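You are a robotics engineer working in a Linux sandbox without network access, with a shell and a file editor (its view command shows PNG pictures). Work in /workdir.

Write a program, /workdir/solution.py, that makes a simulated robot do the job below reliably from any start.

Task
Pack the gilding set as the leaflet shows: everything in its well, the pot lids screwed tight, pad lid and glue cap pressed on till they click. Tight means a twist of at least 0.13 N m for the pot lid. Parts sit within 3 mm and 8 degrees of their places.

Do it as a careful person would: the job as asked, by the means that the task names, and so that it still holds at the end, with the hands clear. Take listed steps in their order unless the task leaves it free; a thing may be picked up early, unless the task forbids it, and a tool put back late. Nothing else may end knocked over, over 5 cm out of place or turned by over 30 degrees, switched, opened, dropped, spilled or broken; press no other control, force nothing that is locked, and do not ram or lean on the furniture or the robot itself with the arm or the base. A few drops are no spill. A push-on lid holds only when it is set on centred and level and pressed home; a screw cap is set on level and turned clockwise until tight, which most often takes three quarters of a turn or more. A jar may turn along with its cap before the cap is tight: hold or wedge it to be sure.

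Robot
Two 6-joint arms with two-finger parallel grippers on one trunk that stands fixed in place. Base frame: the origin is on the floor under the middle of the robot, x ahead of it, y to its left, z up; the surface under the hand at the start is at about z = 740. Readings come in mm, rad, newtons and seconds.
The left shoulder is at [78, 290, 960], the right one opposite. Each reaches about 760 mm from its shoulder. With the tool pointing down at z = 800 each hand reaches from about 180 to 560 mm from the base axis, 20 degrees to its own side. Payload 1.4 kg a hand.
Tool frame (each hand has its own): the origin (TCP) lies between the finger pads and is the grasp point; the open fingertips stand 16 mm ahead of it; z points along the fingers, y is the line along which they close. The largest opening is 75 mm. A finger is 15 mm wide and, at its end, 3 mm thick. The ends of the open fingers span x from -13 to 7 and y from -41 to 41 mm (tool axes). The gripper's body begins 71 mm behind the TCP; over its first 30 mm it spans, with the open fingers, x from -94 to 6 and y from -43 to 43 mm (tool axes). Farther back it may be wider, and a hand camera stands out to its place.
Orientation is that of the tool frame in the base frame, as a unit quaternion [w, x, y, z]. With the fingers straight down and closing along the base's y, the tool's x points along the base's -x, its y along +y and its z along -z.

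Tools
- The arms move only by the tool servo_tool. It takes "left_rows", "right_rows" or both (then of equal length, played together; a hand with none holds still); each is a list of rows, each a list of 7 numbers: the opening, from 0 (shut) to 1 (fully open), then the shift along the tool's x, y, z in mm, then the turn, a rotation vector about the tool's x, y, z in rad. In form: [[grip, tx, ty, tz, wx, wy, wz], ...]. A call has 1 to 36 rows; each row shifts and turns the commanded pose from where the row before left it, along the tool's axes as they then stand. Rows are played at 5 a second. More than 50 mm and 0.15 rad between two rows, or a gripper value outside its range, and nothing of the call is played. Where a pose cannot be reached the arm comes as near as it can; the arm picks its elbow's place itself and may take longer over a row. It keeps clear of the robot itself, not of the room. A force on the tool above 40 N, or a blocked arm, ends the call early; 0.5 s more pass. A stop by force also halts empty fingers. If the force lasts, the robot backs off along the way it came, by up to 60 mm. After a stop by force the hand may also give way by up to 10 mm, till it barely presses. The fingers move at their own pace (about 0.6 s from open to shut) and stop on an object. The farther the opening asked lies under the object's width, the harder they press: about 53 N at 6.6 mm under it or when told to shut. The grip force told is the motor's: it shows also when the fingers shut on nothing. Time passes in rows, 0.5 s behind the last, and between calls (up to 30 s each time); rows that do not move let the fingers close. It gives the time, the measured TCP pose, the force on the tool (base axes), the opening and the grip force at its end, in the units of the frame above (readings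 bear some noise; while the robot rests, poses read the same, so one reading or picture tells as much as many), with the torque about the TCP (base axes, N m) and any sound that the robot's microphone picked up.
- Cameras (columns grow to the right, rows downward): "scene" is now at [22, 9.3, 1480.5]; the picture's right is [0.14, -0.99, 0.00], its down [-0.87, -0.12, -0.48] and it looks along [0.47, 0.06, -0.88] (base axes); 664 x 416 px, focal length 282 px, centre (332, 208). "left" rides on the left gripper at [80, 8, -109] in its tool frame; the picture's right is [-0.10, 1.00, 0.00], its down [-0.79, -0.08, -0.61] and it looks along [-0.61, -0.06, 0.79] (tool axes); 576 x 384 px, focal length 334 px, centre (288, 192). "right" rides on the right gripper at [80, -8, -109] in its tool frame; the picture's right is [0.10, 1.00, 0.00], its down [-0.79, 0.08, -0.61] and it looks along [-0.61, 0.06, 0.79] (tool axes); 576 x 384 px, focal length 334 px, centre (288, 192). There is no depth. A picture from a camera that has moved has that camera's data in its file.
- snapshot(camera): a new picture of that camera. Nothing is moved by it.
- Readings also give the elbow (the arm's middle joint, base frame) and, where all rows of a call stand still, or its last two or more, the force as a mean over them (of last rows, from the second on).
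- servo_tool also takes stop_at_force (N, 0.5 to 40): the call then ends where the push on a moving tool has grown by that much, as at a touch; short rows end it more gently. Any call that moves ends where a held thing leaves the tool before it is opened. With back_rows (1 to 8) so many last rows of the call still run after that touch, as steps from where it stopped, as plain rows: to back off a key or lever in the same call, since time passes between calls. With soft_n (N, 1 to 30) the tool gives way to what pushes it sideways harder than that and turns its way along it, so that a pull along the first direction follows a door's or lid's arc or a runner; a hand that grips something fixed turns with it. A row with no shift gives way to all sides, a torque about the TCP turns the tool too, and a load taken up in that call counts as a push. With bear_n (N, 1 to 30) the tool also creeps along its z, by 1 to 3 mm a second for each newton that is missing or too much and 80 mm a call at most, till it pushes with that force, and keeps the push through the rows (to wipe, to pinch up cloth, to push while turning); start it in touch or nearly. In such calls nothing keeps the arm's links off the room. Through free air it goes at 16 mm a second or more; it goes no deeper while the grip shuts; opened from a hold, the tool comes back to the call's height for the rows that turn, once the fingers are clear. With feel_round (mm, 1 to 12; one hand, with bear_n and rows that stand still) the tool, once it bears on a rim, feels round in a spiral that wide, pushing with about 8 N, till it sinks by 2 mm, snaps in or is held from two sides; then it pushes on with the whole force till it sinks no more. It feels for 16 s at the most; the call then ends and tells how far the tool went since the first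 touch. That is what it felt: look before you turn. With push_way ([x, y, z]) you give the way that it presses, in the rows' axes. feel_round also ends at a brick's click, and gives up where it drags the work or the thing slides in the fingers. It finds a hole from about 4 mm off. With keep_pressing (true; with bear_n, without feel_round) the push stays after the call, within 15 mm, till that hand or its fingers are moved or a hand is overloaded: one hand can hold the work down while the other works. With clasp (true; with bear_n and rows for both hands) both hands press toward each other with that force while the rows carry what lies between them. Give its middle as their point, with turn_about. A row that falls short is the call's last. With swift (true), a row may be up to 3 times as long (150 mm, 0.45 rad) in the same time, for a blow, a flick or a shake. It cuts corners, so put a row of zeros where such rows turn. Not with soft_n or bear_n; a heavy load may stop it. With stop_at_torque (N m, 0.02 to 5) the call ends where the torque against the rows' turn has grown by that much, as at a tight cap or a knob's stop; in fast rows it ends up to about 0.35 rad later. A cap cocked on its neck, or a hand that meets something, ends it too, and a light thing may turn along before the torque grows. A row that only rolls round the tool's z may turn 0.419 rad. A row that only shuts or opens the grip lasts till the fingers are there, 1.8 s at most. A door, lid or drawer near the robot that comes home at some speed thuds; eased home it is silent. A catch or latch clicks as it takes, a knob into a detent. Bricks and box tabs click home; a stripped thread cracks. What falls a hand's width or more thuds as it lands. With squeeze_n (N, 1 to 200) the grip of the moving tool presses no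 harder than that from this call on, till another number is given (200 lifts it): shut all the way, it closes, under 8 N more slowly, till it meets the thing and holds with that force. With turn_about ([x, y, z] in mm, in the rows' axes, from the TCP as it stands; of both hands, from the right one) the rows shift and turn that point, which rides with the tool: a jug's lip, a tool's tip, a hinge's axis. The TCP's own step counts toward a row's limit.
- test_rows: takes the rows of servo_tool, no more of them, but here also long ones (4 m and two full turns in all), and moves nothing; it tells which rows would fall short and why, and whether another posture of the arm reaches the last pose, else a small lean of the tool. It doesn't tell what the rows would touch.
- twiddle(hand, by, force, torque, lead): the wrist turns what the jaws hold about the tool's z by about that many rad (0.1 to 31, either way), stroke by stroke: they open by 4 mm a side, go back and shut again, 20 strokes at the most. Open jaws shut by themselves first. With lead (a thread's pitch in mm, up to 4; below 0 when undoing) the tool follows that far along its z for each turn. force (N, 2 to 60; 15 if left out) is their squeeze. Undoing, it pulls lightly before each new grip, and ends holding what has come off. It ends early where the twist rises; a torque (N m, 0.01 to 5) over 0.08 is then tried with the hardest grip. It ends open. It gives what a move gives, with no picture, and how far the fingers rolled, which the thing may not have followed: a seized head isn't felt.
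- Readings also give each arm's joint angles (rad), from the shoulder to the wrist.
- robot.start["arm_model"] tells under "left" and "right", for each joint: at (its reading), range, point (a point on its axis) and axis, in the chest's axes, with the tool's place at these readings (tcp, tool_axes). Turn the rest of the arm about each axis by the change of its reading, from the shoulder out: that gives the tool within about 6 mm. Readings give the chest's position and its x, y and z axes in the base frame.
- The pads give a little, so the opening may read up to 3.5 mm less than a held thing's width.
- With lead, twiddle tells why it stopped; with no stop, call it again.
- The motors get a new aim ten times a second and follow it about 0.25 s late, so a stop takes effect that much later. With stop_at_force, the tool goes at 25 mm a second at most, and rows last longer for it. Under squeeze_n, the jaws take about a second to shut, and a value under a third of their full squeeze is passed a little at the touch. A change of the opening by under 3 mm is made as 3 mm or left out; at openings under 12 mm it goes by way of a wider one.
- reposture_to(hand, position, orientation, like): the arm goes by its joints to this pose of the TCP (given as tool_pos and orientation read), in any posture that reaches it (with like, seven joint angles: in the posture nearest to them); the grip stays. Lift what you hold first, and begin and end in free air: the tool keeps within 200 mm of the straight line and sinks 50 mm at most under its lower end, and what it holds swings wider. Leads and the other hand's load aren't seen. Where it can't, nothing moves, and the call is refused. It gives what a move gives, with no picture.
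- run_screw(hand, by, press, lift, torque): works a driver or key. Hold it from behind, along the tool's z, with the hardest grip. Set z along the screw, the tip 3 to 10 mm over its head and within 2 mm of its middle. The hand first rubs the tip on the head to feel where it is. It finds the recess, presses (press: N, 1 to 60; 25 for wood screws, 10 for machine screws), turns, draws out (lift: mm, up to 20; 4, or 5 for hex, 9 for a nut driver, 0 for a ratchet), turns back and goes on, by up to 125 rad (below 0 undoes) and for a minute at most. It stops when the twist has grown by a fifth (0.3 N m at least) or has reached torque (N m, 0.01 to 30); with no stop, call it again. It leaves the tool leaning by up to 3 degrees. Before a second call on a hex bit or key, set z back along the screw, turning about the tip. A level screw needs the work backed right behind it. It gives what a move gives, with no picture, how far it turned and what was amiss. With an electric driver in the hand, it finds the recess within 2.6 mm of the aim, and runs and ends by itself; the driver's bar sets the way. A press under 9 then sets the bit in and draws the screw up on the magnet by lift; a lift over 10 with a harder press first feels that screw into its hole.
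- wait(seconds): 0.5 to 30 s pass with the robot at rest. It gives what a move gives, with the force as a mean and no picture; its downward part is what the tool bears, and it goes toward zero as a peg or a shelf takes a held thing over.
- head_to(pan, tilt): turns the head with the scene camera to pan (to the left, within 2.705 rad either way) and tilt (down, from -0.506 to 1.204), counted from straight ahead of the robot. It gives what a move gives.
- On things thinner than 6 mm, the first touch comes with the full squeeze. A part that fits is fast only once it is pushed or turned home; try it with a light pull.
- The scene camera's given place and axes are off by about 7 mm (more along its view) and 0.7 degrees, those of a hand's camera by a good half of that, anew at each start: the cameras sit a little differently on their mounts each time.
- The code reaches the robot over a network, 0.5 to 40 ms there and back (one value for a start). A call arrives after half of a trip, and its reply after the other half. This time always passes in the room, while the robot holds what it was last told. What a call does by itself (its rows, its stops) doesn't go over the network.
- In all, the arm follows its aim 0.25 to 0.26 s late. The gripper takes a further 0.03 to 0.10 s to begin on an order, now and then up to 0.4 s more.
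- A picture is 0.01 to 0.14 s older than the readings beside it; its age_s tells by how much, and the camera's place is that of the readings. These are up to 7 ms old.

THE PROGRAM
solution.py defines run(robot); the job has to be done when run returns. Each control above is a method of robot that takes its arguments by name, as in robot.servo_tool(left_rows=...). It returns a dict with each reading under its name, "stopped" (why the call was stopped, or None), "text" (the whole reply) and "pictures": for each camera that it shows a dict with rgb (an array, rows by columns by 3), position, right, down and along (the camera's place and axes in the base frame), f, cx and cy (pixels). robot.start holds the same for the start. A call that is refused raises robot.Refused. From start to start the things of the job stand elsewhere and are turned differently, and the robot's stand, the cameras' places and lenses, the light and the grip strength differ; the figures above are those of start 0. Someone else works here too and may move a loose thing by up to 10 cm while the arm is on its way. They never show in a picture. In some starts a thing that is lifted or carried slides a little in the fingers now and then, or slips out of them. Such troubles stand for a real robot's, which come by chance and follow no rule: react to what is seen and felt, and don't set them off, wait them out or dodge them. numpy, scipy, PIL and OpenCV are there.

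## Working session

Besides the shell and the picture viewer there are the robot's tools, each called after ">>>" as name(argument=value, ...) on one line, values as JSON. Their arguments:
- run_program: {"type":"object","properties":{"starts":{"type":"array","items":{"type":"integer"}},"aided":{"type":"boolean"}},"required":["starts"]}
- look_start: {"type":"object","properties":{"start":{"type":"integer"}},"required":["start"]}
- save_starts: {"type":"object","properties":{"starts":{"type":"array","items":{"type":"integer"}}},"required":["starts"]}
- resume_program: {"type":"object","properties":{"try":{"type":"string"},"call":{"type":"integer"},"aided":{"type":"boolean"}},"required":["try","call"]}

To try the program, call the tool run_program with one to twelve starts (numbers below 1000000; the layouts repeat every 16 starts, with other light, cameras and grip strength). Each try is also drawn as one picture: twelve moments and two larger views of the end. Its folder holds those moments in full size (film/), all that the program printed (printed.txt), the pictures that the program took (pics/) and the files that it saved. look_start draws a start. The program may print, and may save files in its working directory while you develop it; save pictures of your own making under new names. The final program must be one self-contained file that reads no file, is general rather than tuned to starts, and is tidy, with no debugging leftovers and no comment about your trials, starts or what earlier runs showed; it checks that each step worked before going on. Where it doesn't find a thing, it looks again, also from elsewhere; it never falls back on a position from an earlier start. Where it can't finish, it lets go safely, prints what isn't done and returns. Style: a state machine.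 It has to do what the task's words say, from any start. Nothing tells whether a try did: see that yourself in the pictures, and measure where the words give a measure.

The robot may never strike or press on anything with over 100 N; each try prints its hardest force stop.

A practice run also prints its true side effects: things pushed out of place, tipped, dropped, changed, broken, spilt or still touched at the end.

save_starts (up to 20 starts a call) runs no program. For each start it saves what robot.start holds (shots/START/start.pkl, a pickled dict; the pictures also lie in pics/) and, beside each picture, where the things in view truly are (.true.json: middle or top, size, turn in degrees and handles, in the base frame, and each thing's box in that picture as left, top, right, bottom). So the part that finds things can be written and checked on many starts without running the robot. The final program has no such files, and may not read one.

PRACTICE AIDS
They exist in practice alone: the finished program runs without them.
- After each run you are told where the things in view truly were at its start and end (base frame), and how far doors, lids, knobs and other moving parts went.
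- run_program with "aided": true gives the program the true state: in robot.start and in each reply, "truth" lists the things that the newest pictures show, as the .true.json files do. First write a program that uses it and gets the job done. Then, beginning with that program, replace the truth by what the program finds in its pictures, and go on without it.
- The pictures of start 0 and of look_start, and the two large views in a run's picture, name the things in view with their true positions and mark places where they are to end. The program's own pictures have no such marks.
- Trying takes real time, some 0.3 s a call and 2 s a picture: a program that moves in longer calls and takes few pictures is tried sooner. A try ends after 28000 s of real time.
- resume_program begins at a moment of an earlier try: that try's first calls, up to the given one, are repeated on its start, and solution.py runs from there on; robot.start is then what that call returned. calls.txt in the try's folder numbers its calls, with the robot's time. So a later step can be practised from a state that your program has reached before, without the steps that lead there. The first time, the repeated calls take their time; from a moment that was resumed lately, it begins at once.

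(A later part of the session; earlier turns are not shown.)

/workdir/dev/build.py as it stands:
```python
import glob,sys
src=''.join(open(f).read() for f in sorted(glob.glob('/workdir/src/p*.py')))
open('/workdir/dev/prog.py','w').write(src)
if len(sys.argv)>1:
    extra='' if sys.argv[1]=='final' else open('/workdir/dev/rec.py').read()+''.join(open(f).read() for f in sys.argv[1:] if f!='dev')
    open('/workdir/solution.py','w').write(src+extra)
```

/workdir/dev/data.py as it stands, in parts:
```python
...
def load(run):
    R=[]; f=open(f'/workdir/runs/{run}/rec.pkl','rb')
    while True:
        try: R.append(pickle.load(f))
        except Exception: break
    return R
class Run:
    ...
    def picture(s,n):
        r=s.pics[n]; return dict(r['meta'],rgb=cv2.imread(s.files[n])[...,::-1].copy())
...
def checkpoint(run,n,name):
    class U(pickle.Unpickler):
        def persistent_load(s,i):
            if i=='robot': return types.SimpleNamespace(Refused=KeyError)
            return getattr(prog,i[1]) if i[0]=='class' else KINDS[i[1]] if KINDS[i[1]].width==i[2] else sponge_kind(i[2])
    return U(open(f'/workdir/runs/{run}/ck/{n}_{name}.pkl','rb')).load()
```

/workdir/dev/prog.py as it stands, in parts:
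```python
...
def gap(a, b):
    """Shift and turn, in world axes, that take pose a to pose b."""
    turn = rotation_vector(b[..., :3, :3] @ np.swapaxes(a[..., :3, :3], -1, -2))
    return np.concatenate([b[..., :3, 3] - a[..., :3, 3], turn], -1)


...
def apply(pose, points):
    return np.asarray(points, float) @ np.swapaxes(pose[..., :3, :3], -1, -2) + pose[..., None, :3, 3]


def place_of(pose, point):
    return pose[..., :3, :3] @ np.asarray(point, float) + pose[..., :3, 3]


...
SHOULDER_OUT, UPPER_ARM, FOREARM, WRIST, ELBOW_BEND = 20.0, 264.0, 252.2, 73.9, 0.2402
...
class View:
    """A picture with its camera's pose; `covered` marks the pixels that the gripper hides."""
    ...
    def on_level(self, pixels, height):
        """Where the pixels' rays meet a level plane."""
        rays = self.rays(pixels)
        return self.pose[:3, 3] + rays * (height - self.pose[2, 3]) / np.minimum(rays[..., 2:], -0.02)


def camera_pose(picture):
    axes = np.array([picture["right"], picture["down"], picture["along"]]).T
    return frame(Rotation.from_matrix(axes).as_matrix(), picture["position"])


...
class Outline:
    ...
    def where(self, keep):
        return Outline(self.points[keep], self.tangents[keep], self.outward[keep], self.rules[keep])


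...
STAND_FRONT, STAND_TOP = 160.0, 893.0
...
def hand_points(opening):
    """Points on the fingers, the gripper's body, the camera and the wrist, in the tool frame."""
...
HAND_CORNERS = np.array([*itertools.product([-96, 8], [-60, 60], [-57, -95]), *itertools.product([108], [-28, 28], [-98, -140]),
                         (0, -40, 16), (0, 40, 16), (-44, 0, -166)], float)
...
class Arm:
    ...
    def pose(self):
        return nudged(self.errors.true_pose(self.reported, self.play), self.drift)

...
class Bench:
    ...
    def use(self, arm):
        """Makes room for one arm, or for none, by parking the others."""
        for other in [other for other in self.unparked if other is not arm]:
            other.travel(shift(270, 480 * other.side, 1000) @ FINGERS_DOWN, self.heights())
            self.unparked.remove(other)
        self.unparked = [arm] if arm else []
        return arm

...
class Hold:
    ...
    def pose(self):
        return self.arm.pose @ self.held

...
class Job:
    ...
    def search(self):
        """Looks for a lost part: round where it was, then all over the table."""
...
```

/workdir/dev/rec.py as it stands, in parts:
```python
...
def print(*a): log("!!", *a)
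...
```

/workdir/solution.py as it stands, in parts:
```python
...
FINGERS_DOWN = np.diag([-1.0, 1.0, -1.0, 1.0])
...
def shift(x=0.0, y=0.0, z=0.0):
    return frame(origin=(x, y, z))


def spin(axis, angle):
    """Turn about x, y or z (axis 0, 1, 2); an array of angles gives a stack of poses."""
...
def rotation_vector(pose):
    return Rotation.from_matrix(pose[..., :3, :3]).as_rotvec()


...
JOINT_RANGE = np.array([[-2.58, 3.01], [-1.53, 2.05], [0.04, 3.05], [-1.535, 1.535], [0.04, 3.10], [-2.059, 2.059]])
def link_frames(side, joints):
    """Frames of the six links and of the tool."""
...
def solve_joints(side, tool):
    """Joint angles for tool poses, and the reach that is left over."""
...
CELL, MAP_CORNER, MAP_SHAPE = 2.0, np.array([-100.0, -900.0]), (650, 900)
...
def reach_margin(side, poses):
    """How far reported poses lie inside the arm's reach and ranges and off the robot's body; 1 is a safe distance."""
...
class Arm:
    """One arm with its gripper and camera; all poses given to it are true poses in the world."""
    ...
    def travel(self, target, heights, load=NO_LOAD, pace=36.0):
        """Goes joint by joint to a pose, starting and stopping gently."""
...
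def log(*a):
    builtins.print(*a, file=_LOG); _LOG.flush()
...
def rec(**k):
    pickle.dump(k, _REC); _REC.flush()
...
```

```bash
cd /workdir/dev; cat > /tmp/a.py <<'E'
from data import *
R=[r for r in load('017_start0') if r['kind']=='test']
k=0
for r in R:
    if 'every' not in r['reply']['text']:
        print(r['reply']['text'][:600]); print(); k+=1
        if k>4: break
s=pickle.load(open('/workdir/shots/0/start.pkl','rb')); print(s.keys()); print(s['text'][:1800])
E
./py /tmp/a.py 2>&1 | cut -c1-700
```

```text
right hand would fall short: row 32, 33, 34, 35, 36 (row 32: the arm would meet the robot's body; short by 5.0 mm and 0.017 rad; no clear posture reaches the last pose from here; it does with the tool turned by [-0.244, 0.07, -0.035] rad about the base axes)

right hand would fall short: row 36 (row 36: the arm would meet the robot's body; short by 12.0 mm and 0.052 rad; no clear posture reaches the last pose from here)

right hand would fall short: row 31, 32, 33, 34, 35, 36 (row 31: the arm would meet the robot's body; short by 3.0 mm and 0.017 rad; no clear posture reaches the last pose from here)

right hand would fall short: row 33, 34, 35, 36 (row 33: the arm would meet the robot's body; short by 5.0 mm and 0.017 rad; no clear posture reaches the last pose from here; it does with the tool turned by [-0.175, 0.471, -0.14] rad about the base axes)

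right hand would fall short: row 35, 36 (row 35: the arm would meet the robot's body; short by 14.0 mm and 0.035 rad; no clear posture reaches the last pose from here)

dict_keys(['stopped', 'text', 'time_s', 'left_tool_pos', 'left_orientation', 'left_ft_force', 'left_wrist_torque', 'left_grip_width', 'left_grip_force', 'left_joint angles', 'left_elbow', 'right_tool_pos', 'right_orientation', 'right_ft_force', 'right_wrist_torque', 'right_grip_width', 'right_grip_force', 'right_joint angles', 'right_elbow', 'chest position', 'chest axes', 'head pan, tilt', 'pictures', 'arm_model'])
time_s: 0.0
left_tool_pos: [301.6, 142.0, 1014.9]
left_orientation: [0.0, 0.001, 1.0, -0.002]
left_ft_force: [1.0, -0.3, -0.2]
left_wrist_torque: [0.02, 0.03, -0.01]
left_grip_width: 74.9
left_grip_force: 0.1
left_joint angles: [0.504, 0.215, 0.0, 1.447, 1.477, 1.566, 0.501]
left_elbow: [126.8, 263.1, 1217.9]
right_tool_pos: [307.6, -136.9, 972.0]
right_orientation: [0.007, 0.0, 1.0, 0.003]
right_ft_force: [0.6, 0.2, 0.1]
right_wrist_torque: [-0.02, -0.01, -0.02]
right_grip_width: 74.9
right_grip_force: 0.0
right_joint angles: [0.511, 0.223, 0.0, 1.606, 1.299, 1.574, 0.511]
right_elbow: [129.1, -262.0, 1217.0]
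chest position: [0.1, -0.0, 960.1]
chest axes: [[1.0, 0.0004, 0.0], [-0.0004, 1.0, 0.0], [0.0, 0.0, 1.0]]
head pan, tilt: [0.136, 1.075]
```

```bash
cd /workdir/dev; cat > x_body.py <<'E'
def terms(side, poses):
    joints, spare = solve_joints(side, poses)
    inside = np.minimum(joints - JOINT_RANGE[:, 0], JOINT_RANGE[:, 1] - joints).min(-1)
    return np.minimum(spare / 10, inside / 0.07), reach_margin(side, poses)
def run(robot):
    arm = Arm(robot, "right"); left = Arm(robot, "left"); rng = np.random.default_rng(1)
    left.travel(shift(270, 480, 1000) @ FINGERS_DOWN, np.full(MAP_SHAPE, 820, np.float32))
    n = 60000
    P = spin(2, rng.uniform(-3.14, 3.14, n)) @ spin(1, rng.uniform(-.9, .9, n)) @ spin(0, rng.uniform(-.45, .45, n)) @ FINGERS_DOWN
    P[:, :3, 3] = rng.uniform([170, -480, 745], [340, 120, 900], (n, 3))
    P[::2, 2, 3] = rng.uniform(745, 790, n // 2)
    kin, m = terms(-1, P); Q = arm.joints(P)
    safe = Q[(kin > 1) & (m > 2.5)]; bad = Q[(kin > 1) & (m < -2)]
    q0 = arm.joints(arm.command); out = []
    for i in range(900):
        b = bad[rng.integers(len(bad))]
        d = norm((safe - b) * [3, 3, 3, 1.5, 1.5, 1], axis=1); a = safe[np.argsort(d)[rng.integers(6)]]
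        mid = a + [0, -.1, -.25, .1, 0, 0]
        W = np.vstack([np.linspace(q0, mid, 9), np.linspace(mid, a, 4)[1:], np.linspace(a, b, 26)[1:]])
        path = link_frames(-1, W)[-1]; path[0] = arm.command
        steps = inv(path[:-1]) @ path[1:]; g = (1.0, 0.5)[i % 2]
        rows = np.column_stack([np.full(len(steps), g), steps[:, :3, 3], rotation_vector(steps)]).round(6).tolist()
        try: r = robot.test_rows(right_rows=rows)
        except robot.Refused as e: log(e); continue
        rec(kind="test", Q=W, grip=g, text=r["text"])
E
python build.py /workdir/dev/x_body.py; grep -c . ../solution.py
```

```text
1910
```

>>> run_program(starts=[0])

```text
start 0: the program ran to its end; ended at 15 s after 901 calls; force stops 0; side effects: none; picture: runs/027_start0/film.png
truly, at the start (base frame, mm): magenta flake pot middle [598.0, 124.0, 766.0], turned -96.0 degrees; gold flake pot middle [398.0, 407.0, 766.0], turned 132.0 degrees; blue flake pot middle [422.0, 301.0, 766.0], turned -143.0 degrees; green flake pot middle [308.0, 442.0, 760.0], turned 102.0 degrees; set sponge middle [547.0, -198.0, 763.0], turned -128.0 degrees; set sponge middle [326.0, -236.0, 763.0], turned 66.0 degrees; felt glue pad middle [280.0, -93.0, 757.0], turned -145.0 degrees; new star stamp middle [402.0, -303.0, 772.0], turned 57.0 degrees; new heart stamp middle [474.0, -274.0, 772.0], turned -1.0 degrees; tacky glue dropper middle [320.0, -342.0, 770.0], turned -133.0 degrees; stubby dusting brush middle [362.0, -62.0, 782.0], turned -108.0 degrees; pot lid middle [332.0, 350.0, 756.0], turned -90.0 degrees; pot lid middle [356.0, 74.0, 756.0], turned 113.0 degrees; pot lid middle [357.0, 261.0, 756.0], turned -108.0 degrees; pot lid middle [507.0, 480.0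, 745.0], turned -99.0 degrees; glue pad lid middle [447.0, -230.0, 757.0], turned -90.0 degrees
truly, at the end (base frame, mm): magenta flake pot middle [598.0, 124.0, 766.0], turned -96.0 degrees; gold flake pot middle [398.0, 407.0, 766.0], turned 132.0 degrees; blue flake pot middle [422.0, 301.0, 766.0], turned -143.0 degrees; green flake pot middle [308.0, 442.0, 760.0], turned 102.0 degrees; set sponge middle [547.0, -198.0, 763.0], turned -128.0 degrees; set sponge middle [326.0, -236.0, 763.0], turned 66.0 degrees; felt glue pad middle [280.0, -93.0, 757.0], turned -145.0 degrees; new star stamp middle [402.0, -303.0, 772.0], turned 57.0 degrees; new heart stamp middle [474.0, -274.0, 772.0], turned -1.0 degrees; tacky glue dropper middle [320.0, -342.0, 770.0], turned -133.0 degrees; stubby dusting brush middle [362.0, -62.0, 782.0], turned -108.0 degrees; pot lid middle [332.0, 350.0, 756.0], turned -90.0 degrees; pot lid middle [356.0, 74.0, 756.0], turned 113.0 degrees; pot lid middle [357.0, 261.0, 756.0], turned -108.0 degrees; pot lid middle [507.0, 480.0, 745.0], turned -99.0 degrees; glue pad lid middle [447.0, -230.0, 757.0], turned -90.0 degrees
```

```bash
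cd /workdir/dev; cat > /tmp/a.py <<'E'
from data import *
import re,collections
R=[r for r in load('027_start0') if r['kind']=='test']; print(len(R))
B=[];F=[];why=collections.Counter()
for r in R:
    m=re.search(r'\(row (\d+): ([^;]*);',r['text'])
    if m:
        k=int(m.group(1)); why[m.group(2)]+=1
        if 'body' in m.group(2): B.append((*r['Q'][k],r['grip'],k)); F+=[(*q,r['grip']) for q in r['Q'][max(k-6,1):k]]
    else: F+=[(*q,r['grip']) for q in r['Q'][-8:]]; why['none']+=1
print(why); B=np.array(B);F=np.array(F); pickle.dump((B,F),open('body2.pkl','wb'))
def parts(Q):
    poses=link_frames(-1,Q[:,:6])[-1]; joints=Q[:,:6]
    corners = apply(poses, HAND_CORNERS)
    stand = np.maximum(corners[..., 0] - STAND_FRONT, corners[..., 2] - STAND_TOP).min(-1)
    mast = norm(corners[..., :2], axis=-1).min(-1)
    beside = apply(inv(link_frames(-1, joints)[1]) @ poses, HAND_CORNERS)
    beside[..., 2] -= np.clip(beside[..., 2], 0, UPPER_ARM)
    return np.column_stack([stand,mast,norm(beside, axis=-1).min(-1)])
T=parts(B); print(np.percentile(B[:,7],[0,5,50,100]))
k=np.argmin((T-[6,80,70])/[8,10,12],axis=1)
for i in range(3): print(i,(k==i).sum(),np.percentile(T[k==i,i],[0,5,25,50,75,95,100]) if (k==i).any() else '')
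E
./py /tmp/a.py 2>&1 | cut -c1-700
```

```text
900
Counter({"the arm would meet the robot's body": 701, 'none': 199})
[11. 17. 25. 36.]
0 679 [-98.96 -43.52 -23.06 -12.58  -2.9    8.22  27.42]
1 5 [ 4.95 12.54 42.86 65.74 67.69 68.36 68.53]
2 17 [ 9.88 12.85 24.85 34.55 42.14 47.79 51.82]
```

```bash
cd /workdir/dev; cat > /tmp/a.py <<'E'
from data import *
from scipy.optimize import minimize
B,F=pickle.load(open('body2.pkl','rb'))
Q=np.vstack([B[:,:7],F]); y=np.r_[np.zeros(len(B)),np.ones(len(F))]
L=link_frames(-1,Q[:,:6]); P=L[-1]
def upper(pts):
    b=apply(inv(L[1])@P,pts); b[...,2]-=np.clip(b[...,2],0,UPPER_ARM); return norm(b,axis=-1).min(-1)
def boxd(W,X,Z):
    d=np.stack([W[...,0]-X,W[...,2]-Z],-1); return np.where(d.max(-1)>0,norm(np.maximum(d,0),axis=-1),d.max(-1))
ok=(upper(HAND_CORNERS)>85)&(norm(apply(P,HAND_CORNERS)[...,:2],axis=-1).min(-1)>90)
print(ok.sum(),(y[ok]==0).sum())
def report(d,nm):
    print(nm,'blocked',np.percentile(d[ok&(y==0)],[1,5,25,50,75,95,99,100]),'free',np.percentile(d[ok&(y==1)],[0,1,5,25]))
report(boxd(apply(P,HAND_CORNERS),160,893).min(-1),'old')
def pts(p,g):
    x0,x1,yb,z0,z1,cx,cy,cz0,cz1,cx0=p[:10]
    body=np.array(list(itertools.product([x0,x1],[-yb,yb],np.linspace(z0,z1,3))))
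    cam=np.array([(x,yy,z) for x,z in((cx,cz0),(cx0,cz1),(p[12],p[13])) for yy in(-cy+p[14],cy+p[14])])
    return np.vstack([body,cam])
def dist(p):
    W=apply(P,pts(p,0)); d=boxd(W,p[10],p[11]).min(-1)
    for g in(.5,1):
        k=Q[:,6]==g; d[k]=np.minimum(d[k],boxd(apply(P[k],hand_points(75*g)[:76]),p[10],p[11]).min(-1)+p[15])
    wr=boxd(np.stack([L[4][:,:3,3],place_of(P,(-44,0,-130)),place_of(P,(-44,0,-100))],1),p[10],p[11]).min(-1)-p[16]
    return np.minimum(d,wr)
p0=np.array([-94,6,43,-71,-101,104,26,-120,-138,88,160,893,85,-105,0,0,35.])
def loss(p):
    d=dist(p)[ok]; s=(2*y[ok]-1)*d/1.5; w=np.where(y[ok]==0,4,1)
    return (w*np.minimum(np.logaddexp(0,-s),8)).sum()+(((p-p0)/12)**2).sum()
r=minimize(loss,p0,method='Powell',options=dict(maxfev=5000)); print(r.fun,r.x); report(dist(r.x),'new')
E
time ./py /tmp/a.py 2>&1 | cut -c1-700
```

```text
5931 653
old blocked [-54.76 -38.74 -22.2  -12.26  -2.8    8.43  27.28  27.42] free [-101.78  -51.18  -35.7   -16.23]
5481.7404849070335 [ -90.9     6.74   61.28  -50.79  -61.99   99.5    10.57 -119.91 -128.82   82.3   163.46  859.34   87.44 -107.74   -9.9     2.99   30.52]
new blocked [-39.62 -16.53  -4.73  -2.36  -0.72   3.01  14.54  16.9 ] free [-77.37 -34.55 -12.24   3.  ]
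real	6m58.305s
user	6m8.343s
sys	0m41.528s
```

```bash
cd /workdir/dev; cat > /tmp/a.py <<'E'
from data import *
r=Run('026_start20'); p=r.picture(4); v=View(p,camera_pose(p))
for z in (857,893): print(z,v.on_level([(160,284),(332,301),(517,318),(104,408),(540,410),(185,335),(475,362),(324,400)],z))
B,F=pickle.load(open('body2.pkl','rb'))
Q=np.vstack([B[:,:7],F]); y=np.r_[np.zeros(len(B)),np.ones(len(F))]
L=link_frames(-1,Q[:,:6]); P=L[-1]
# occupancy picture in x-z of hand points of free poses
img=np.zeros((300,300,3),np.uint8)
H=hand_points(37)
W=apply(P[y==1],H).reshape(-1,3); W=W[abs(W[:,1])<380]
img[np.clip(1000-W[:,2].astype(int),0,299),np.clip(W[:,0].astype(int),0,299),1]=255
img2=np.zeros((300,700,3),np.uint8)
W=apply(P[y==1],H).reshape(-1,3); W=W[(W[:,2]<855)&(W[:,2]>835)]
img2[np.clip(299-W[:,0].astype(int),0,299),np.clip(100-W[:,1].astype(int),0,699),1]=255
for im in(img,img2): im[::50,:,2]=255; im[:,::50,2]=255
cv2.imwrite('/workdir/v/a.png',cv2.resize(np.hstack([img,img2]),None,fx=1.6,fy=1.6,interpolation=cv2.INTER_NEAREST))
E
time ./py /tmp/a.py 2>&1 | cut -c1-700
```

```text
857 [[ 159.22  452.82  857.  ]
 [ 160.84   19.09  857.  ]
 [ 165.33 -415.31  857.  ]
 [ -85.31  449.11  857.  ]
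 [  -3.96 -409.66  857.  ]
 [  55.04  342.93  857.  ]
 [  66.05 -298.99  857.  ]
 [ -30.14   16.66  857.  ]]
893 [[ 151.69  427.31  893.  ]
 [ 153.22   18.41  893.  ]
 [ 157.45 -391.12  893.  ]
 [ -78.84  423.81  893.  ]
 [  -2.14 -385.8   893.  ]
 [  53.47  323.71  893.  ]
 [  63.85 -281.46  893.  ]
 [ -26.83   16.12  893.  ]]
real	0m1.325s
user	0m0.955s
sys	0m0.303s
```

View /workdir/v/a.png

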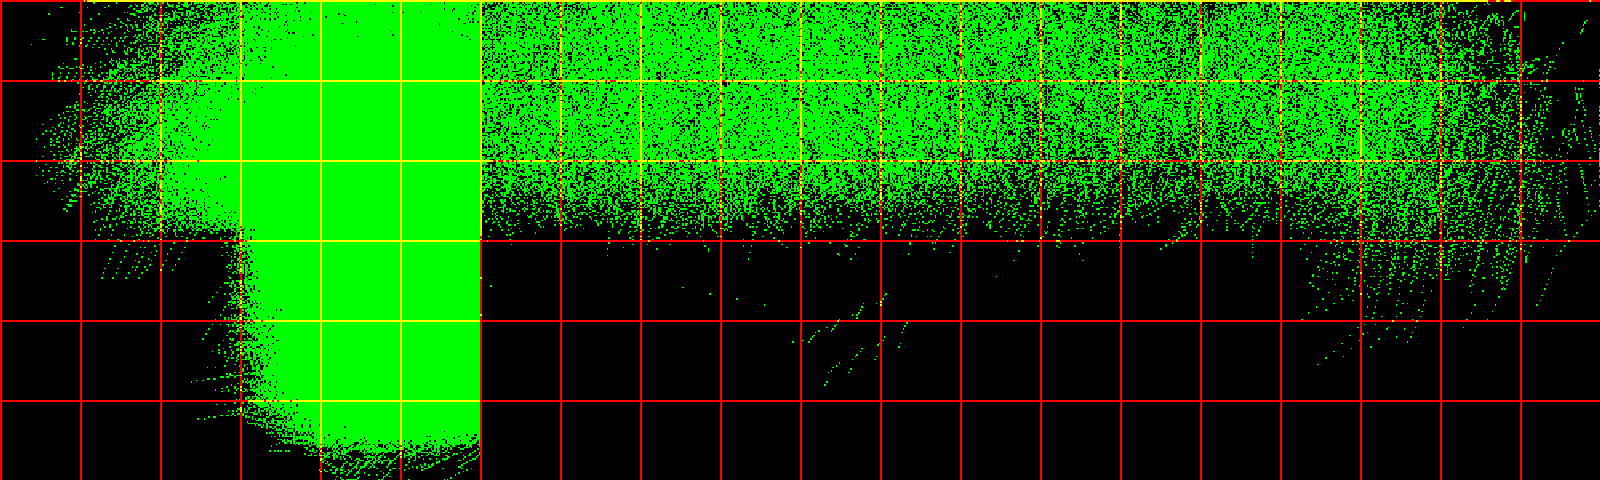

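```bash
cd /workdir/dev; cat > /tmp/a.py <<'E'
from data import *
import re
R=[r for r in load('027_start0') if r['kind']=='test']
rows=[]
for r in R:
    m=re.search(r'\(row (\d+): ([^;]*);',r['text'])
    if m and int(m.group(1))>12: k=int(m.group(1)); rows.append((r['Q'][k-1],r['Q'][k],r['grip']))
Qa,Qb,g=map(np.array,zip(*rows)); Q=(Qa+Qb)/2
L=link_frames(-1,Q); P=L[-1]
def upper(pts):
    b=apply(inv(L[1])@P,pts); b[...,2]-=np.clip(b[...,2],0,UPPER_ARM); return norm(b,axis=-1).min(-1)
def boxd(W,X=160,Z=857,Y=430):
    d=np.stack([W[...,0]-X,W[...,2]-Z,abs(W[...,1])-Y],-1); return np.where(d.max(-1)>0,norm(np.maximum(d,0),axis=-1),d.max(-1))
edge=np.array([(160,y,z) for y in np.arange(-430,430,4.) for z in (857,)]+[(160,y,z) for y in np.arange(-430,430,8.) for z in np.arange(740,857,8)])
for gg in(1,.5):
    k=(g==gg)&(upper(HAND_CORNERS)>85)
    H=hand_points(75*gg); d=boxd(apply(P[k],H)); i=d.argmin(1); dm=d.min(1)
    print(gg,k.sum(),np.percentile(dm,[1,5,25,50,75,95,99,100]))
    for j in np.unique(i):
        if (i==j).sum()>3: print('   ',H[j],(i==j).sum(),np.percentile(dm[i==j],[0,25,50,75,100]))
E
time ./py /tmp/a.py 2>&1 | cut -c1-700
```

```text
1 321 [-19.94 -17.06  -6.74  -1.81   2.12   4.82  13.44  17.12]
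    [  6.  -40.5  16. ] 6 [-19.02  -5.87  -3.12   1.12   3.  ]
    [  6.  -61.5 -50. ] 4 [1.34 1.43 1.98 3.2  5.28]
    [  6.   61.5 -50. ] 14 [1.07 2.19 2.68 3.15 4.22]
    [  6.  -61.5 -62. ] 13 [ 2.12  3.18  3.96  6.92 17.12]
    [  6.   61.5 -62. ] 20 [0.03 2.5  3.8  4.81 7.95]
    [-52.    52.66 -29.  ] 4 [-2.47 -1.63  0.09  1.65  2.  ]
    [-63.   -55.61 -36.  ] 4 [ 7.65  8.87 10.41 12.84 16.71]
    [-98.  -61.5 -51. ] 5 [-10.27  -1.9   -0.87   3.12   4.59]
    [-98.   61.5 -51. ] 14 [-4.28 -2.19 -0.96  0.06  2.07]
    [-98.  -61.5 -64. ] 7 [-10.3   -4.89  -2.71  -2.47  -1.54]
    [-98.   61.5 -64. ] 27 [-9.02 -1.3  -0.38  1.35  4.11]
    [ -96.  -46. -108.] 5 [-15.59 -12.17  -9.94  -6.65   1.22]
    [ -96.   46. -108.] 37 [-17.76 -12.48  -7.24  -3.85   3.09]
    [   8.   46. -108.] 6 [-14.98  -3.52  -1.14   2.12   2.73]
    [  85.  -26. -105.] 6 [-7.47 -3.15 -2.37 -1.49  2.62]
    [  85.   26. -105.] 14 [-11.22  -6.93  -4.48  -0.74   3.54]
    [ 104.  -26. -120.] 38 [-16.54  -5.1   -3.81  -2.27   4.79]
    [ 104.   26. -120.] 33 [-22.44 -17.06 -12.35  -7.45   2.27]
    [  88.  -26. -138.] 8 [-10.49  -7.08  -4.3   -1.74  -1.24]
    [  88.   26. -138.] 6 [-21.88 -19.88 -18.3  -10.69   0.84]
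    [ -56.98   39.94 -180.  ] 5 [-8.95 -8.3  -7.49 -7.18 -4.17]
0.5 331 [-21.9  -17.8   -5.13   1.45  13.74  19.76  22.06  24.78]
    [  6.   -21.75  16.  ] 7 [ 8.73 10.73 16.47 17.34 19.21]
    [  6.  -37.7 -38. ] 4 [14.96 16.56 17.48 17.97 18.27]
    [-31.    26.39 -10.  ] 5 [12.11 13.26 15.32 15.92 17.45]
    [-98.    42.75 -51.  ] 11 [ 5.05  9.35 10.54 13.86 17.35]
    [-96.  46. -64.] 11 [11.63 15.02 17.23 18.79 19.72]
    [-78.67 -46.   -64.  ] 7 [-8.71 12.43 20.01 20.91 22.18]
    [-44. -46. -64.] 4 [18.32 18.89 19.6  20.21 20.46]
    [  8. -46. -64.] 10 [ 9.33 11.21 16.54 17.97 21.52]
    [  8.  46. -64.] 14 [ 4.04 14.59 18.42 19.52 21.58]
    [-96.  46. -85.] 9 [-2.63  9.49 13.   15.59 17.26]
    [ -96.   46. -108.] 37 [-24.65  -9.06  -6.08   0.78   9.37]
    [   8.  -46. -108.] 6 [-4.48  5.83  8.97 11.42 14.77]
    [   8.   46. -108.] 15 [-1.36  6.75  8.76 11.69 15.74]
    [  85.  -26. -105.] 18 [-5.2  -2.44 -1.75  0.41  9.93]
    [  85.   26. -105.] 10 [-18.71  -4.79   0.01   1.44   5.24]
    [ 104.  -26. -120.] 27 [-6.2  -5.13 -3.43 -2.15  2.11]
    [ 104.   26. -120.] 31 [-21.93 -17.8  -14.15  -9.54  13.36]
    [  88.  -26. -138.] 15 [-29.07  -5.85  -4.72  -2.84  -1.39]
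    [  88.   26. -138.] 9 [-33.34 -20.88 -18.85 -17.01 -14.52]
    [ -56.98   39.94 -180.  ] 7 [-7.48 -6.25 -5.81 -4.58 -2.25]
    [ -77.98   24.69 -180.  ] 10 [-9.5  -4.87 -3.37 -2.22  1.51]
real	0m0.656s
user	0m0.685s
sys	0m0.125s
```

```bash
cd /workdir/dev; sed -n 168,182p ../runs/026_start33/log.txt | cut -c1-260; cat > /tmp/a.py <<'E'
from data import *
job=checkpoint('026_start33',379,'recover')
for arm in job.bench.arms:
    print(arm.hand,arm in job.bench.unparked)
    for nm,P in (('cmd',arm.command),('rep',arm.reported)):
        print(nm,arm.joints(P),P[:3,3],reach_margin(arm.side,P))
    print(arm.pose[:3,3], arm.errors.weights[:6]*arm.errors.SPREAD[:6]*57.3)
E
./py /tmp/a.py; sed -n 376,384p ../runs/026_start33/calls.txt | cut -c1-300
```

```text
   watch lid v366 drift [-0.9 -0.4 -0.4 -0.3 -0.3 -0.3] s0.61 n58 moved [ 0.4  0.1 -0.4  0.1 -0.1 -0.1] est-true [ 0.6  0.8 -0.4] tilt 1/0 yaw 119/138
   watch lid v368 drift [-0.8 -0.4 -0.8 -0.3 -0.1 -0.1] s0.57 n55 moved [ 0.2 -0.  -0.3  0.1  0.1 -0.1] est-true [ 0.9  0.7 -0.3] tilt 0/1 yaw 120/139
     push [373] [-0.  -0.  -0.3] err [-0.   1.5  7.4 -0.1 -0.2 -0.3] F [0.6 0.4 0.9] T [-0.03 -0.02  0.04] w 36.8
     push [374] [-0.  -0.  -0.7] err [-0.1  1.6  2.9 -0.3 -0.1 -0.3] F [0.  0.7 0.1] T [-0.02  0.02 -0.03] w 36.8
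     push [375] [-0.  -0.  -2.5] err [-0.4  1.   1.6 -0.4 -0.  -0.2] F [-5.9 -4.1  5.4] T [-0.04 -0.03 -0.04] w 36.8
     push [376] [-0.  -0.  -0.4] err [-0.3  2.4  2.8 -0.4 -0.4 -0.4] F [ 2.2 -0.3  1.9] T [0.05 0.03 0.04] w 36.8
SCREW [378] t653 real808 lid onto the gold pot
!! SCREW: the hand did not arrive
RECOVER [379] t659 real812 lid onto the gold pot
  [382 663.9] servo_tool {} STOP: None | right hand out of reach, approached as far as the arm can: row 2 (row 2: joint 4 at its end (1 is at the shoulder); short by 8.0 mm and 0.017 rad)
CHOOSE [383] t665 real816 lid onto the gold pot
INSPECT [383] t665 real816 lid onto the gold pot
   again lid v385 drift [ 1.2 -1.4 -0.7 -0.   0.3 -0.2] r0.82 moved 2 est-true [ 1.  -0.3 -0.3] tilt 0/0 yaw 116/139
SCREW [385] t672 real822 lid onto the gold pot
     turn [397] 3 err [-0.7 -0.6  1.9  0.  -0.6  0.7] F [ 2.3 -1.9  1.5] T [0.   0.02 0.06] w 36.4
left False
cmd [-0.61  0.08  1.67  1.4   1.56 -0.62] [255.41 465.41 999.57] 1.9131136788757948
rep [-0.6   0.08  1.68  1.39  1.56 -0.63] [257.1 463.9 996.7] 2.0037544151756053
[272.07 478.54 997.1 ] [ 0.64  0.8   0.18 -0.05  1.11  1.66]
right True
cmd [-0.66  0.13  1.6   1.39  1.6  -0.68] [ 257.69 -494.76 1001.36] 2.0435753842167905
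rep [-0.88 -0.05  1.88  1.3   1.55 -0.79] [ 185.9 -495.4  977.9] 3.36719092562102
[ 199.1  -479.65  975.88] [-0.28  1.22  0.2   0.55 -0.67  0.58]
376 650.0 s servo_tool
377 651.1 s servo_tool
378 652.9 s servo_tool
379 659.3 s servo_tool
380 661.8 s servo_tool
381 662.9 s servo_tool
382 663.9 s servo_tool
383 664.6 s reposture_to
384 672.5 s servo_tool
```

```bash
cd /workdir/dev; cat > /tmp/a.py <<'E'
from data import *
job=checkpoint('026_start33',378,'screw'); b=job.bench; arm=b.arms[1]
print(arm.joints(arm.command),arm.joints(arm.reported),arm.command[:3,3],arm.reported[:3,3])
def follow(cmds,*a,**k):
    for c in cmds: print(arm.joints(c),c[:3,3])
    raise SystemExit
arm.follow=follow
b.use(b.arms[0])
E
./py /tmp/a.py; grep -n "^[A-Z_]* \[" ../runs/026_start33/log.txt | sed -n 28,52p
```

```text
[0.67 1.26 0.39 1.02 1.62 0.06] [0.65 0.96 1.   0.69 1.65 0.14] [525.94  60.59 845.52] [509.5  36.  844.1]
[0.64 1.24 0.42 1.03 1.62 0.04] [532.94  44.21 850.5 ]
[0.61 1.21 0.45 1.04 1.62 0.02] [539.44  27.22 855.59]
[0.58 1.19 0.47 1.05 1.62 0.01] [545.47   9.28 860.87]
[ 0.55  1.16  0.5   1.06  1.62 -0.01] [551.02  -9.92 866.44]
[ 0.51  1.13  0.53  1.06  1.62 -0.03] [555.99 -30.65 872.37]
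[ 0.48  1.1   0.57  1.08  1.62 -0.05] [560.22 -53.13 878.7 ]
[ 0.44  1.06  0.6   1.09  1.61 -0.07] [563.45 -77.44 885.45]
[ 0.39  1.03  0.64  1.1   1.61 -0.1 ] [ 565.39 -103.61  892.61]
[ 0.34  0.99  0.69  1.11  1.61 -0.12] [ 565.71 -131.53  900.16]
[ 0.29  0.94  0.73  1.13  1.61 -0.15] [ 564.06 -160.96  908.04]
[ 0.24  0.9   0.78  1.14  1.61 -0.18] [ 560.13 -191.55  916.14]
[ 0.19  0.85  0.83  1.16  1.61 -0.21] [ 553.67 -222.84  924.38]
[ 0.13  0.8   0.88  1.17  1.61 -0.24] [ 544.51 -254.26  932.61]
[ 0.07  0.75  0.94  1.19  1.61 -0.27] [ 532.64 -285.24  940.72]
[ 0.01  0.7   0.99  1.2   1.61 -0.31] [ 518.14 -315.14  948.56]
[-0.05  0.65  1.05  1.22  1.61 -0.34] [ 501.28 -343.41  956.02]
[-0.11  0.6   1.1   1.24  1.61 -0.37] [ 482.4  -369.55  962.99]
[-0.17  0.55  1.16  1.26  1.6  -0.41] [ 461.98 -393.19  969.39]
[-0.23  0.5   1.21  1.27  1.6  -0.44] [ 440.52 -414.09  975.16]
[-0.29  0.45  1.26  1.29  1.6  -0.47] [ 418.52 -432.16  980.27]
[-0.34  0.4   1.31  1.3   1.6  -0.5 ] [ 396.46 -447.44  984.72]
[-0.39  0.36  1.36  1.32  1.6  -0.53] [ 374.73 -460.08  988.55]
[-0.44  0.32  1.4   1.33  1.6  -0.56] [ 353.58 -470.32  991.8 ]
[-0.49  0.28  1.44  1.34  1.6  -0.58] [ 333.18 -478.44  994.52]
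[-0.53  0.24  1.49  1.36  1.6  -0.61] [ 313.53 -484.72  996.78]
[-0.58  0.2   1.52  1.37  1.6  -0.63] [ 294.55 -489.41  998.64]
[-0.62  0.17  1.56  1.38  1.6  -0.66] [ 276.02 -492.71 1000.16]
[-0.66  0.13  1.6   1.39  1.6  -0.68] [ 257.69 -494.76 1001.36]
103:CHOOSE [225] t414 real453 green pot into its well
104:INSPECT [225] t414 real453 lid onto the magenta pot
107:PICK [228] t424 real461 lid onto the magenta pot
112:COVER [240] t441 real476 lid onto the magenta pot
120:SCREW [252] t456 real506 lid onto the magenta pot
144:RECOVER [318] t554 real677 lid onto the magenta pot
145:CHOOSE [322] t559 real687 lid onto the magenta pot
146:INSPECT [322] t559 real687 lid onto the magenta pot
150:SCREW [328] t576 real701 lid onto the magenta pot
155:CHECK [346] t598 real739 lid onto the magenta pot
157:CHOOSE [347] t598 real740 lid onto the magenta pot
158:INSPECT [347] t598 real740 lid onto the gold pot
161:PICK [349] t605 real745 lid onto the gold pot
166:COVER [362] t628 real765 lid onto the gold pot
174:SCREW [378] t653 real808 lid onto the gold pot
176:RECOVER [379] t659 real812 lid onto the gold pot
178:CHOOSE [383] t665 real816 lid onto the gold pot
179:INSPECT [383] t665 real816 lid onto the gold pot
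181:SCREW [385] t672 real822 lid onto the gold pot
205:CHECK [443] t770 real998 lid onto the gold pot
207:CHOOSE [444] t770 real998 lid onto the gold pot
208:INSPECT [444] t770 real998 lid onto the blue pot
212:PICK [448] t781 real1007 lid onto the blue pot
217:COVER [459] t792 real1019 lid onto the blue pot
225:SCREW [472] t811 real1054 lid onto the blue pot
```

```bash
cd /workdir/dev; cat > /tmp/a.py <<'E'
from data import *
import os,sys
run=sys.argv[1]
fs=sorted(os.listdir(f'/workdir/runs/{run}/ck'),key=lambda f:int(f.split('_')[0])); last=None
for f in fs:
    n,name=f[:-4].split('_',1)
    if int(n)==last or not int(sys.argv[2])<=int(n)<=int(sys.argv[3]): continue
    last=int(n); job=checkpoint(run,n,name)
    print(f,*[f"{a.hand} {a.reported[:3,3].round()} {(gap(a.reported,a.command)*[1,1,1,57.3,57.3,57.3]).round(1)}" for a in job.bench.arms])
E
./py /tmp/a.py 026_start33 200 480; sed -n 159,168p ../runs/026_start33/log.txt | cut -c1-220
```

```text
208_insert.pkl left [255. 466. 996.] [ 0.7 -0.4  3.2  0.4 -0.1  0.2] right [321.  32. 797.] [1.9 3.2 3.8 0.5 0.  0.3]
224_check.pkl left [255. 466. 996.] [ 0.7 -0.4  3.2  0.4 -0.1  0.2] right [ 520. -102.  832.] [ 3.2 -0.3  4.8  0.  -0.5 -0. ]
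225_choose.pkl left [255. 466. 996.] [ 0.7 -0.4  3.2  0.4 -0.1  0.2] right [ 520. -102.  833.] [ 2.8 -0.6  4.7  0.1 -0.6  0. ]
228_pick.pkl left [362. 105. 814.] [-0.8 -1.7 -1.4  0.1  0.3 -0.2] right [ 258. -497. 1002.] [-0.9  1.6 -0.9  0.2  0.1  0. ]
240_cover.pkl left [363. 113. 787.] [ 4.4 -2.7  2.6  0.1 -0.2  0.1] right [ 258. -497. 1002.] [-0.9  1.6 -0.9  0.2  0.1  0. ]
252_screw.pkl left [523. 106. 845.] [ 3.9 -2.1  4.8 -0.2 -0.7 -0.2] right [ 258. -497. 1002.] [-0.9  1.6 -0.9  0.2  0.1  0. ]
318_recover.pkl left [544. 103. 797.] [0. 0. 0. 0. 0. 0.] right [ 258. -497. 1002.] [-0.9  1.6 -0.9  0.2  0.1  0. ]
322_choose.pkl left [540.  99. 839.] [-1.  -0.7 -0.9  0.1  0.4  0. ] right [ 258. -497. 1002.] [-0.9  1.6 -0.9  0.2  0.1  0. ]
328_screw.pkl left [509. 105. 844.] [-0.5  0.8 -3.8 -0.   0.1  0.5] right [ 258. -497. 1002.] [-0.9  1.6 -0.9  0.2  0.1  0. ]
346_check.pkl left [518. 102. 840.] [ 2.6  0.7  3.8 -0.1 -0.4  0. ] right [ 258. -497. 1002.] [-0.9  1.6 -0.9  0.2  0.1  0. ]
347_choose.pkl left [518. 102. 840.] [ 2.5  1.   3.4 -0.1 -0.4  0.1] right [ 258. -497. 1002.] [-0.9  1.6 -0.9  0.2  0.1  0. ]
349_pick.pkl left [277. 100. 816.] [-0.9  0.9 -0.4 -0.3  0.2 -0.4] right [ 258. -497. 1002.] [-0.9  1.6 -0.9  0.2  0.1  0. ]
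362_cover.pkl left [257. 464. 997.] [-1.7  1.5  2.9  0.3 -0.1  0.5] right [275. 110. 793.] [ 5.9  0.3  6.  -1.7  1.6  6.1]
378_screw.pkl left [257. 464. 997.] [-1.7  1.5  2.9  0.3 -0.1  0.5] right [510.  36. 844.] [16.4 24.6  1.4 -1.8  1.1  5.6]
379_recover.pkl left [257. 464. 997.] [-1.7  1.5  2.9  0.3 -0.1  0.5] right [ 186. -495.  978.] [71.8  0.6 23.5 -1.9  1.5  5.9]
383_inspect.pkl left [257. 464. 997.] [-1.7  1.5  2.9  0.3 -0.1  0.5] right [ 146. -574. 1028.] [-0.  -1.6  0.2 -0.3 -0.1 -0.2]
385_screw.pkl left [257. 464. 997.] [-1.7  1.5  2.9  0.3 -0.1  0.5] right [502.  35. 843.] [ 0.9  3.8 -1.9 -0.2  0.1  0.2]
443_check.pkl left [521.  33. 837.] [ 0.5 -2.1  7.8 -0.4 -0.5 -0.1] right [ 258. -494.  999.] [-0.2 -1.1  2.1 -0.2 -0.2 -0.4]
444_inspect.pkl left [521.  33. 837.] [ 0.5 -2.2  7.8 -0.4 -0.5  0. ] right [ 258. -494.  999.] [-0.2 -1.1  2.1 -0.2 -0.2 -0.4]
448_pick.pkl left [334. 296. 811.] [ 0.4  0.4  0.5  0.1 -0.1  0.6] right [ 258. -494.  999.] [-0.2 -1.1  2.1 -0.2 -0.2 -0.4]
459_cover.pkl left [328. 297. 782.] [ 0.4 -1.5  3.6 -0.1 -0.3  0.2] right [ 258. -494.  999.] [-0.2 -1.1  2.1 -0.2 -0.2 -0.4]
472_screw.pkl left [515. -32. 838.] [-0.7 -1.4  8.2 -0.4 -0.6  0. ] right [ 258. -494.  999.] [-0.2 -1.1  2.1 -0.2 -0.2 -0.4]
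   again lid v349 drift [ 0.8 -0.1  1.  -0.2 -0.1  0.1] r0.92 moved 7 est-true [-0.5 -1.1 -2. ] tilt 32/32 yaw 177/-66
   plan right final True pitch 30 z 20 to [536.4  46.8 776.5] margins 1.2 4.7
PICK [349] t605 real745 lid onto the gold pot
   keep lid v352 drift [ 0.2 -0.  -0.1 -0.  -0.  -0.1] True r0.94 est-true [-1.3 -1.2 -2.9] tilt 32/32 yaw -87/-66
   keep lid v355 drift [ 0. -0.  0.  0. -0.  0.] True r0.92 est-true [-1.9 -2.3 -3.2] tilt 32/32 yaw -83/-66
   gripped 36.8 off plan [ 2.5 -0.  -0.5  3.2 -0.6  5.6]
   watch lid v362 drift [ 0.2 -0.  -0.1  0.  -0.   0.1] s0.76 n73 moved [-1.4  0.3 -0.5  0.1 -0.7 -0.1] est-true [-2.3 -2.5 -2.7] tilt 31/31 yaw -83/-66
COVER [362] t628 real765 lid onto the gold pot
   watch lid v364 drift [-1.6  0.  -0.1 -0.3 -0.2 -0. ] s0.63 n60 moved [ 0.  -0.  -0.1  0.1  0.2 -0.1] est-true [ 0.9  1.2 -0.5] tilt 2/2 yaw 115/134
   watch lid v366 drift [-0.9 -0.4 -0.4 -0.3 -0.3 -0.3] s0.61 n58 moved [ 0.4  0.1 -0.4  0.1 -0.1 -0.1] est-true [ 0.6  0.8 -0.4] tilt 1/0 yaw 119/138
```

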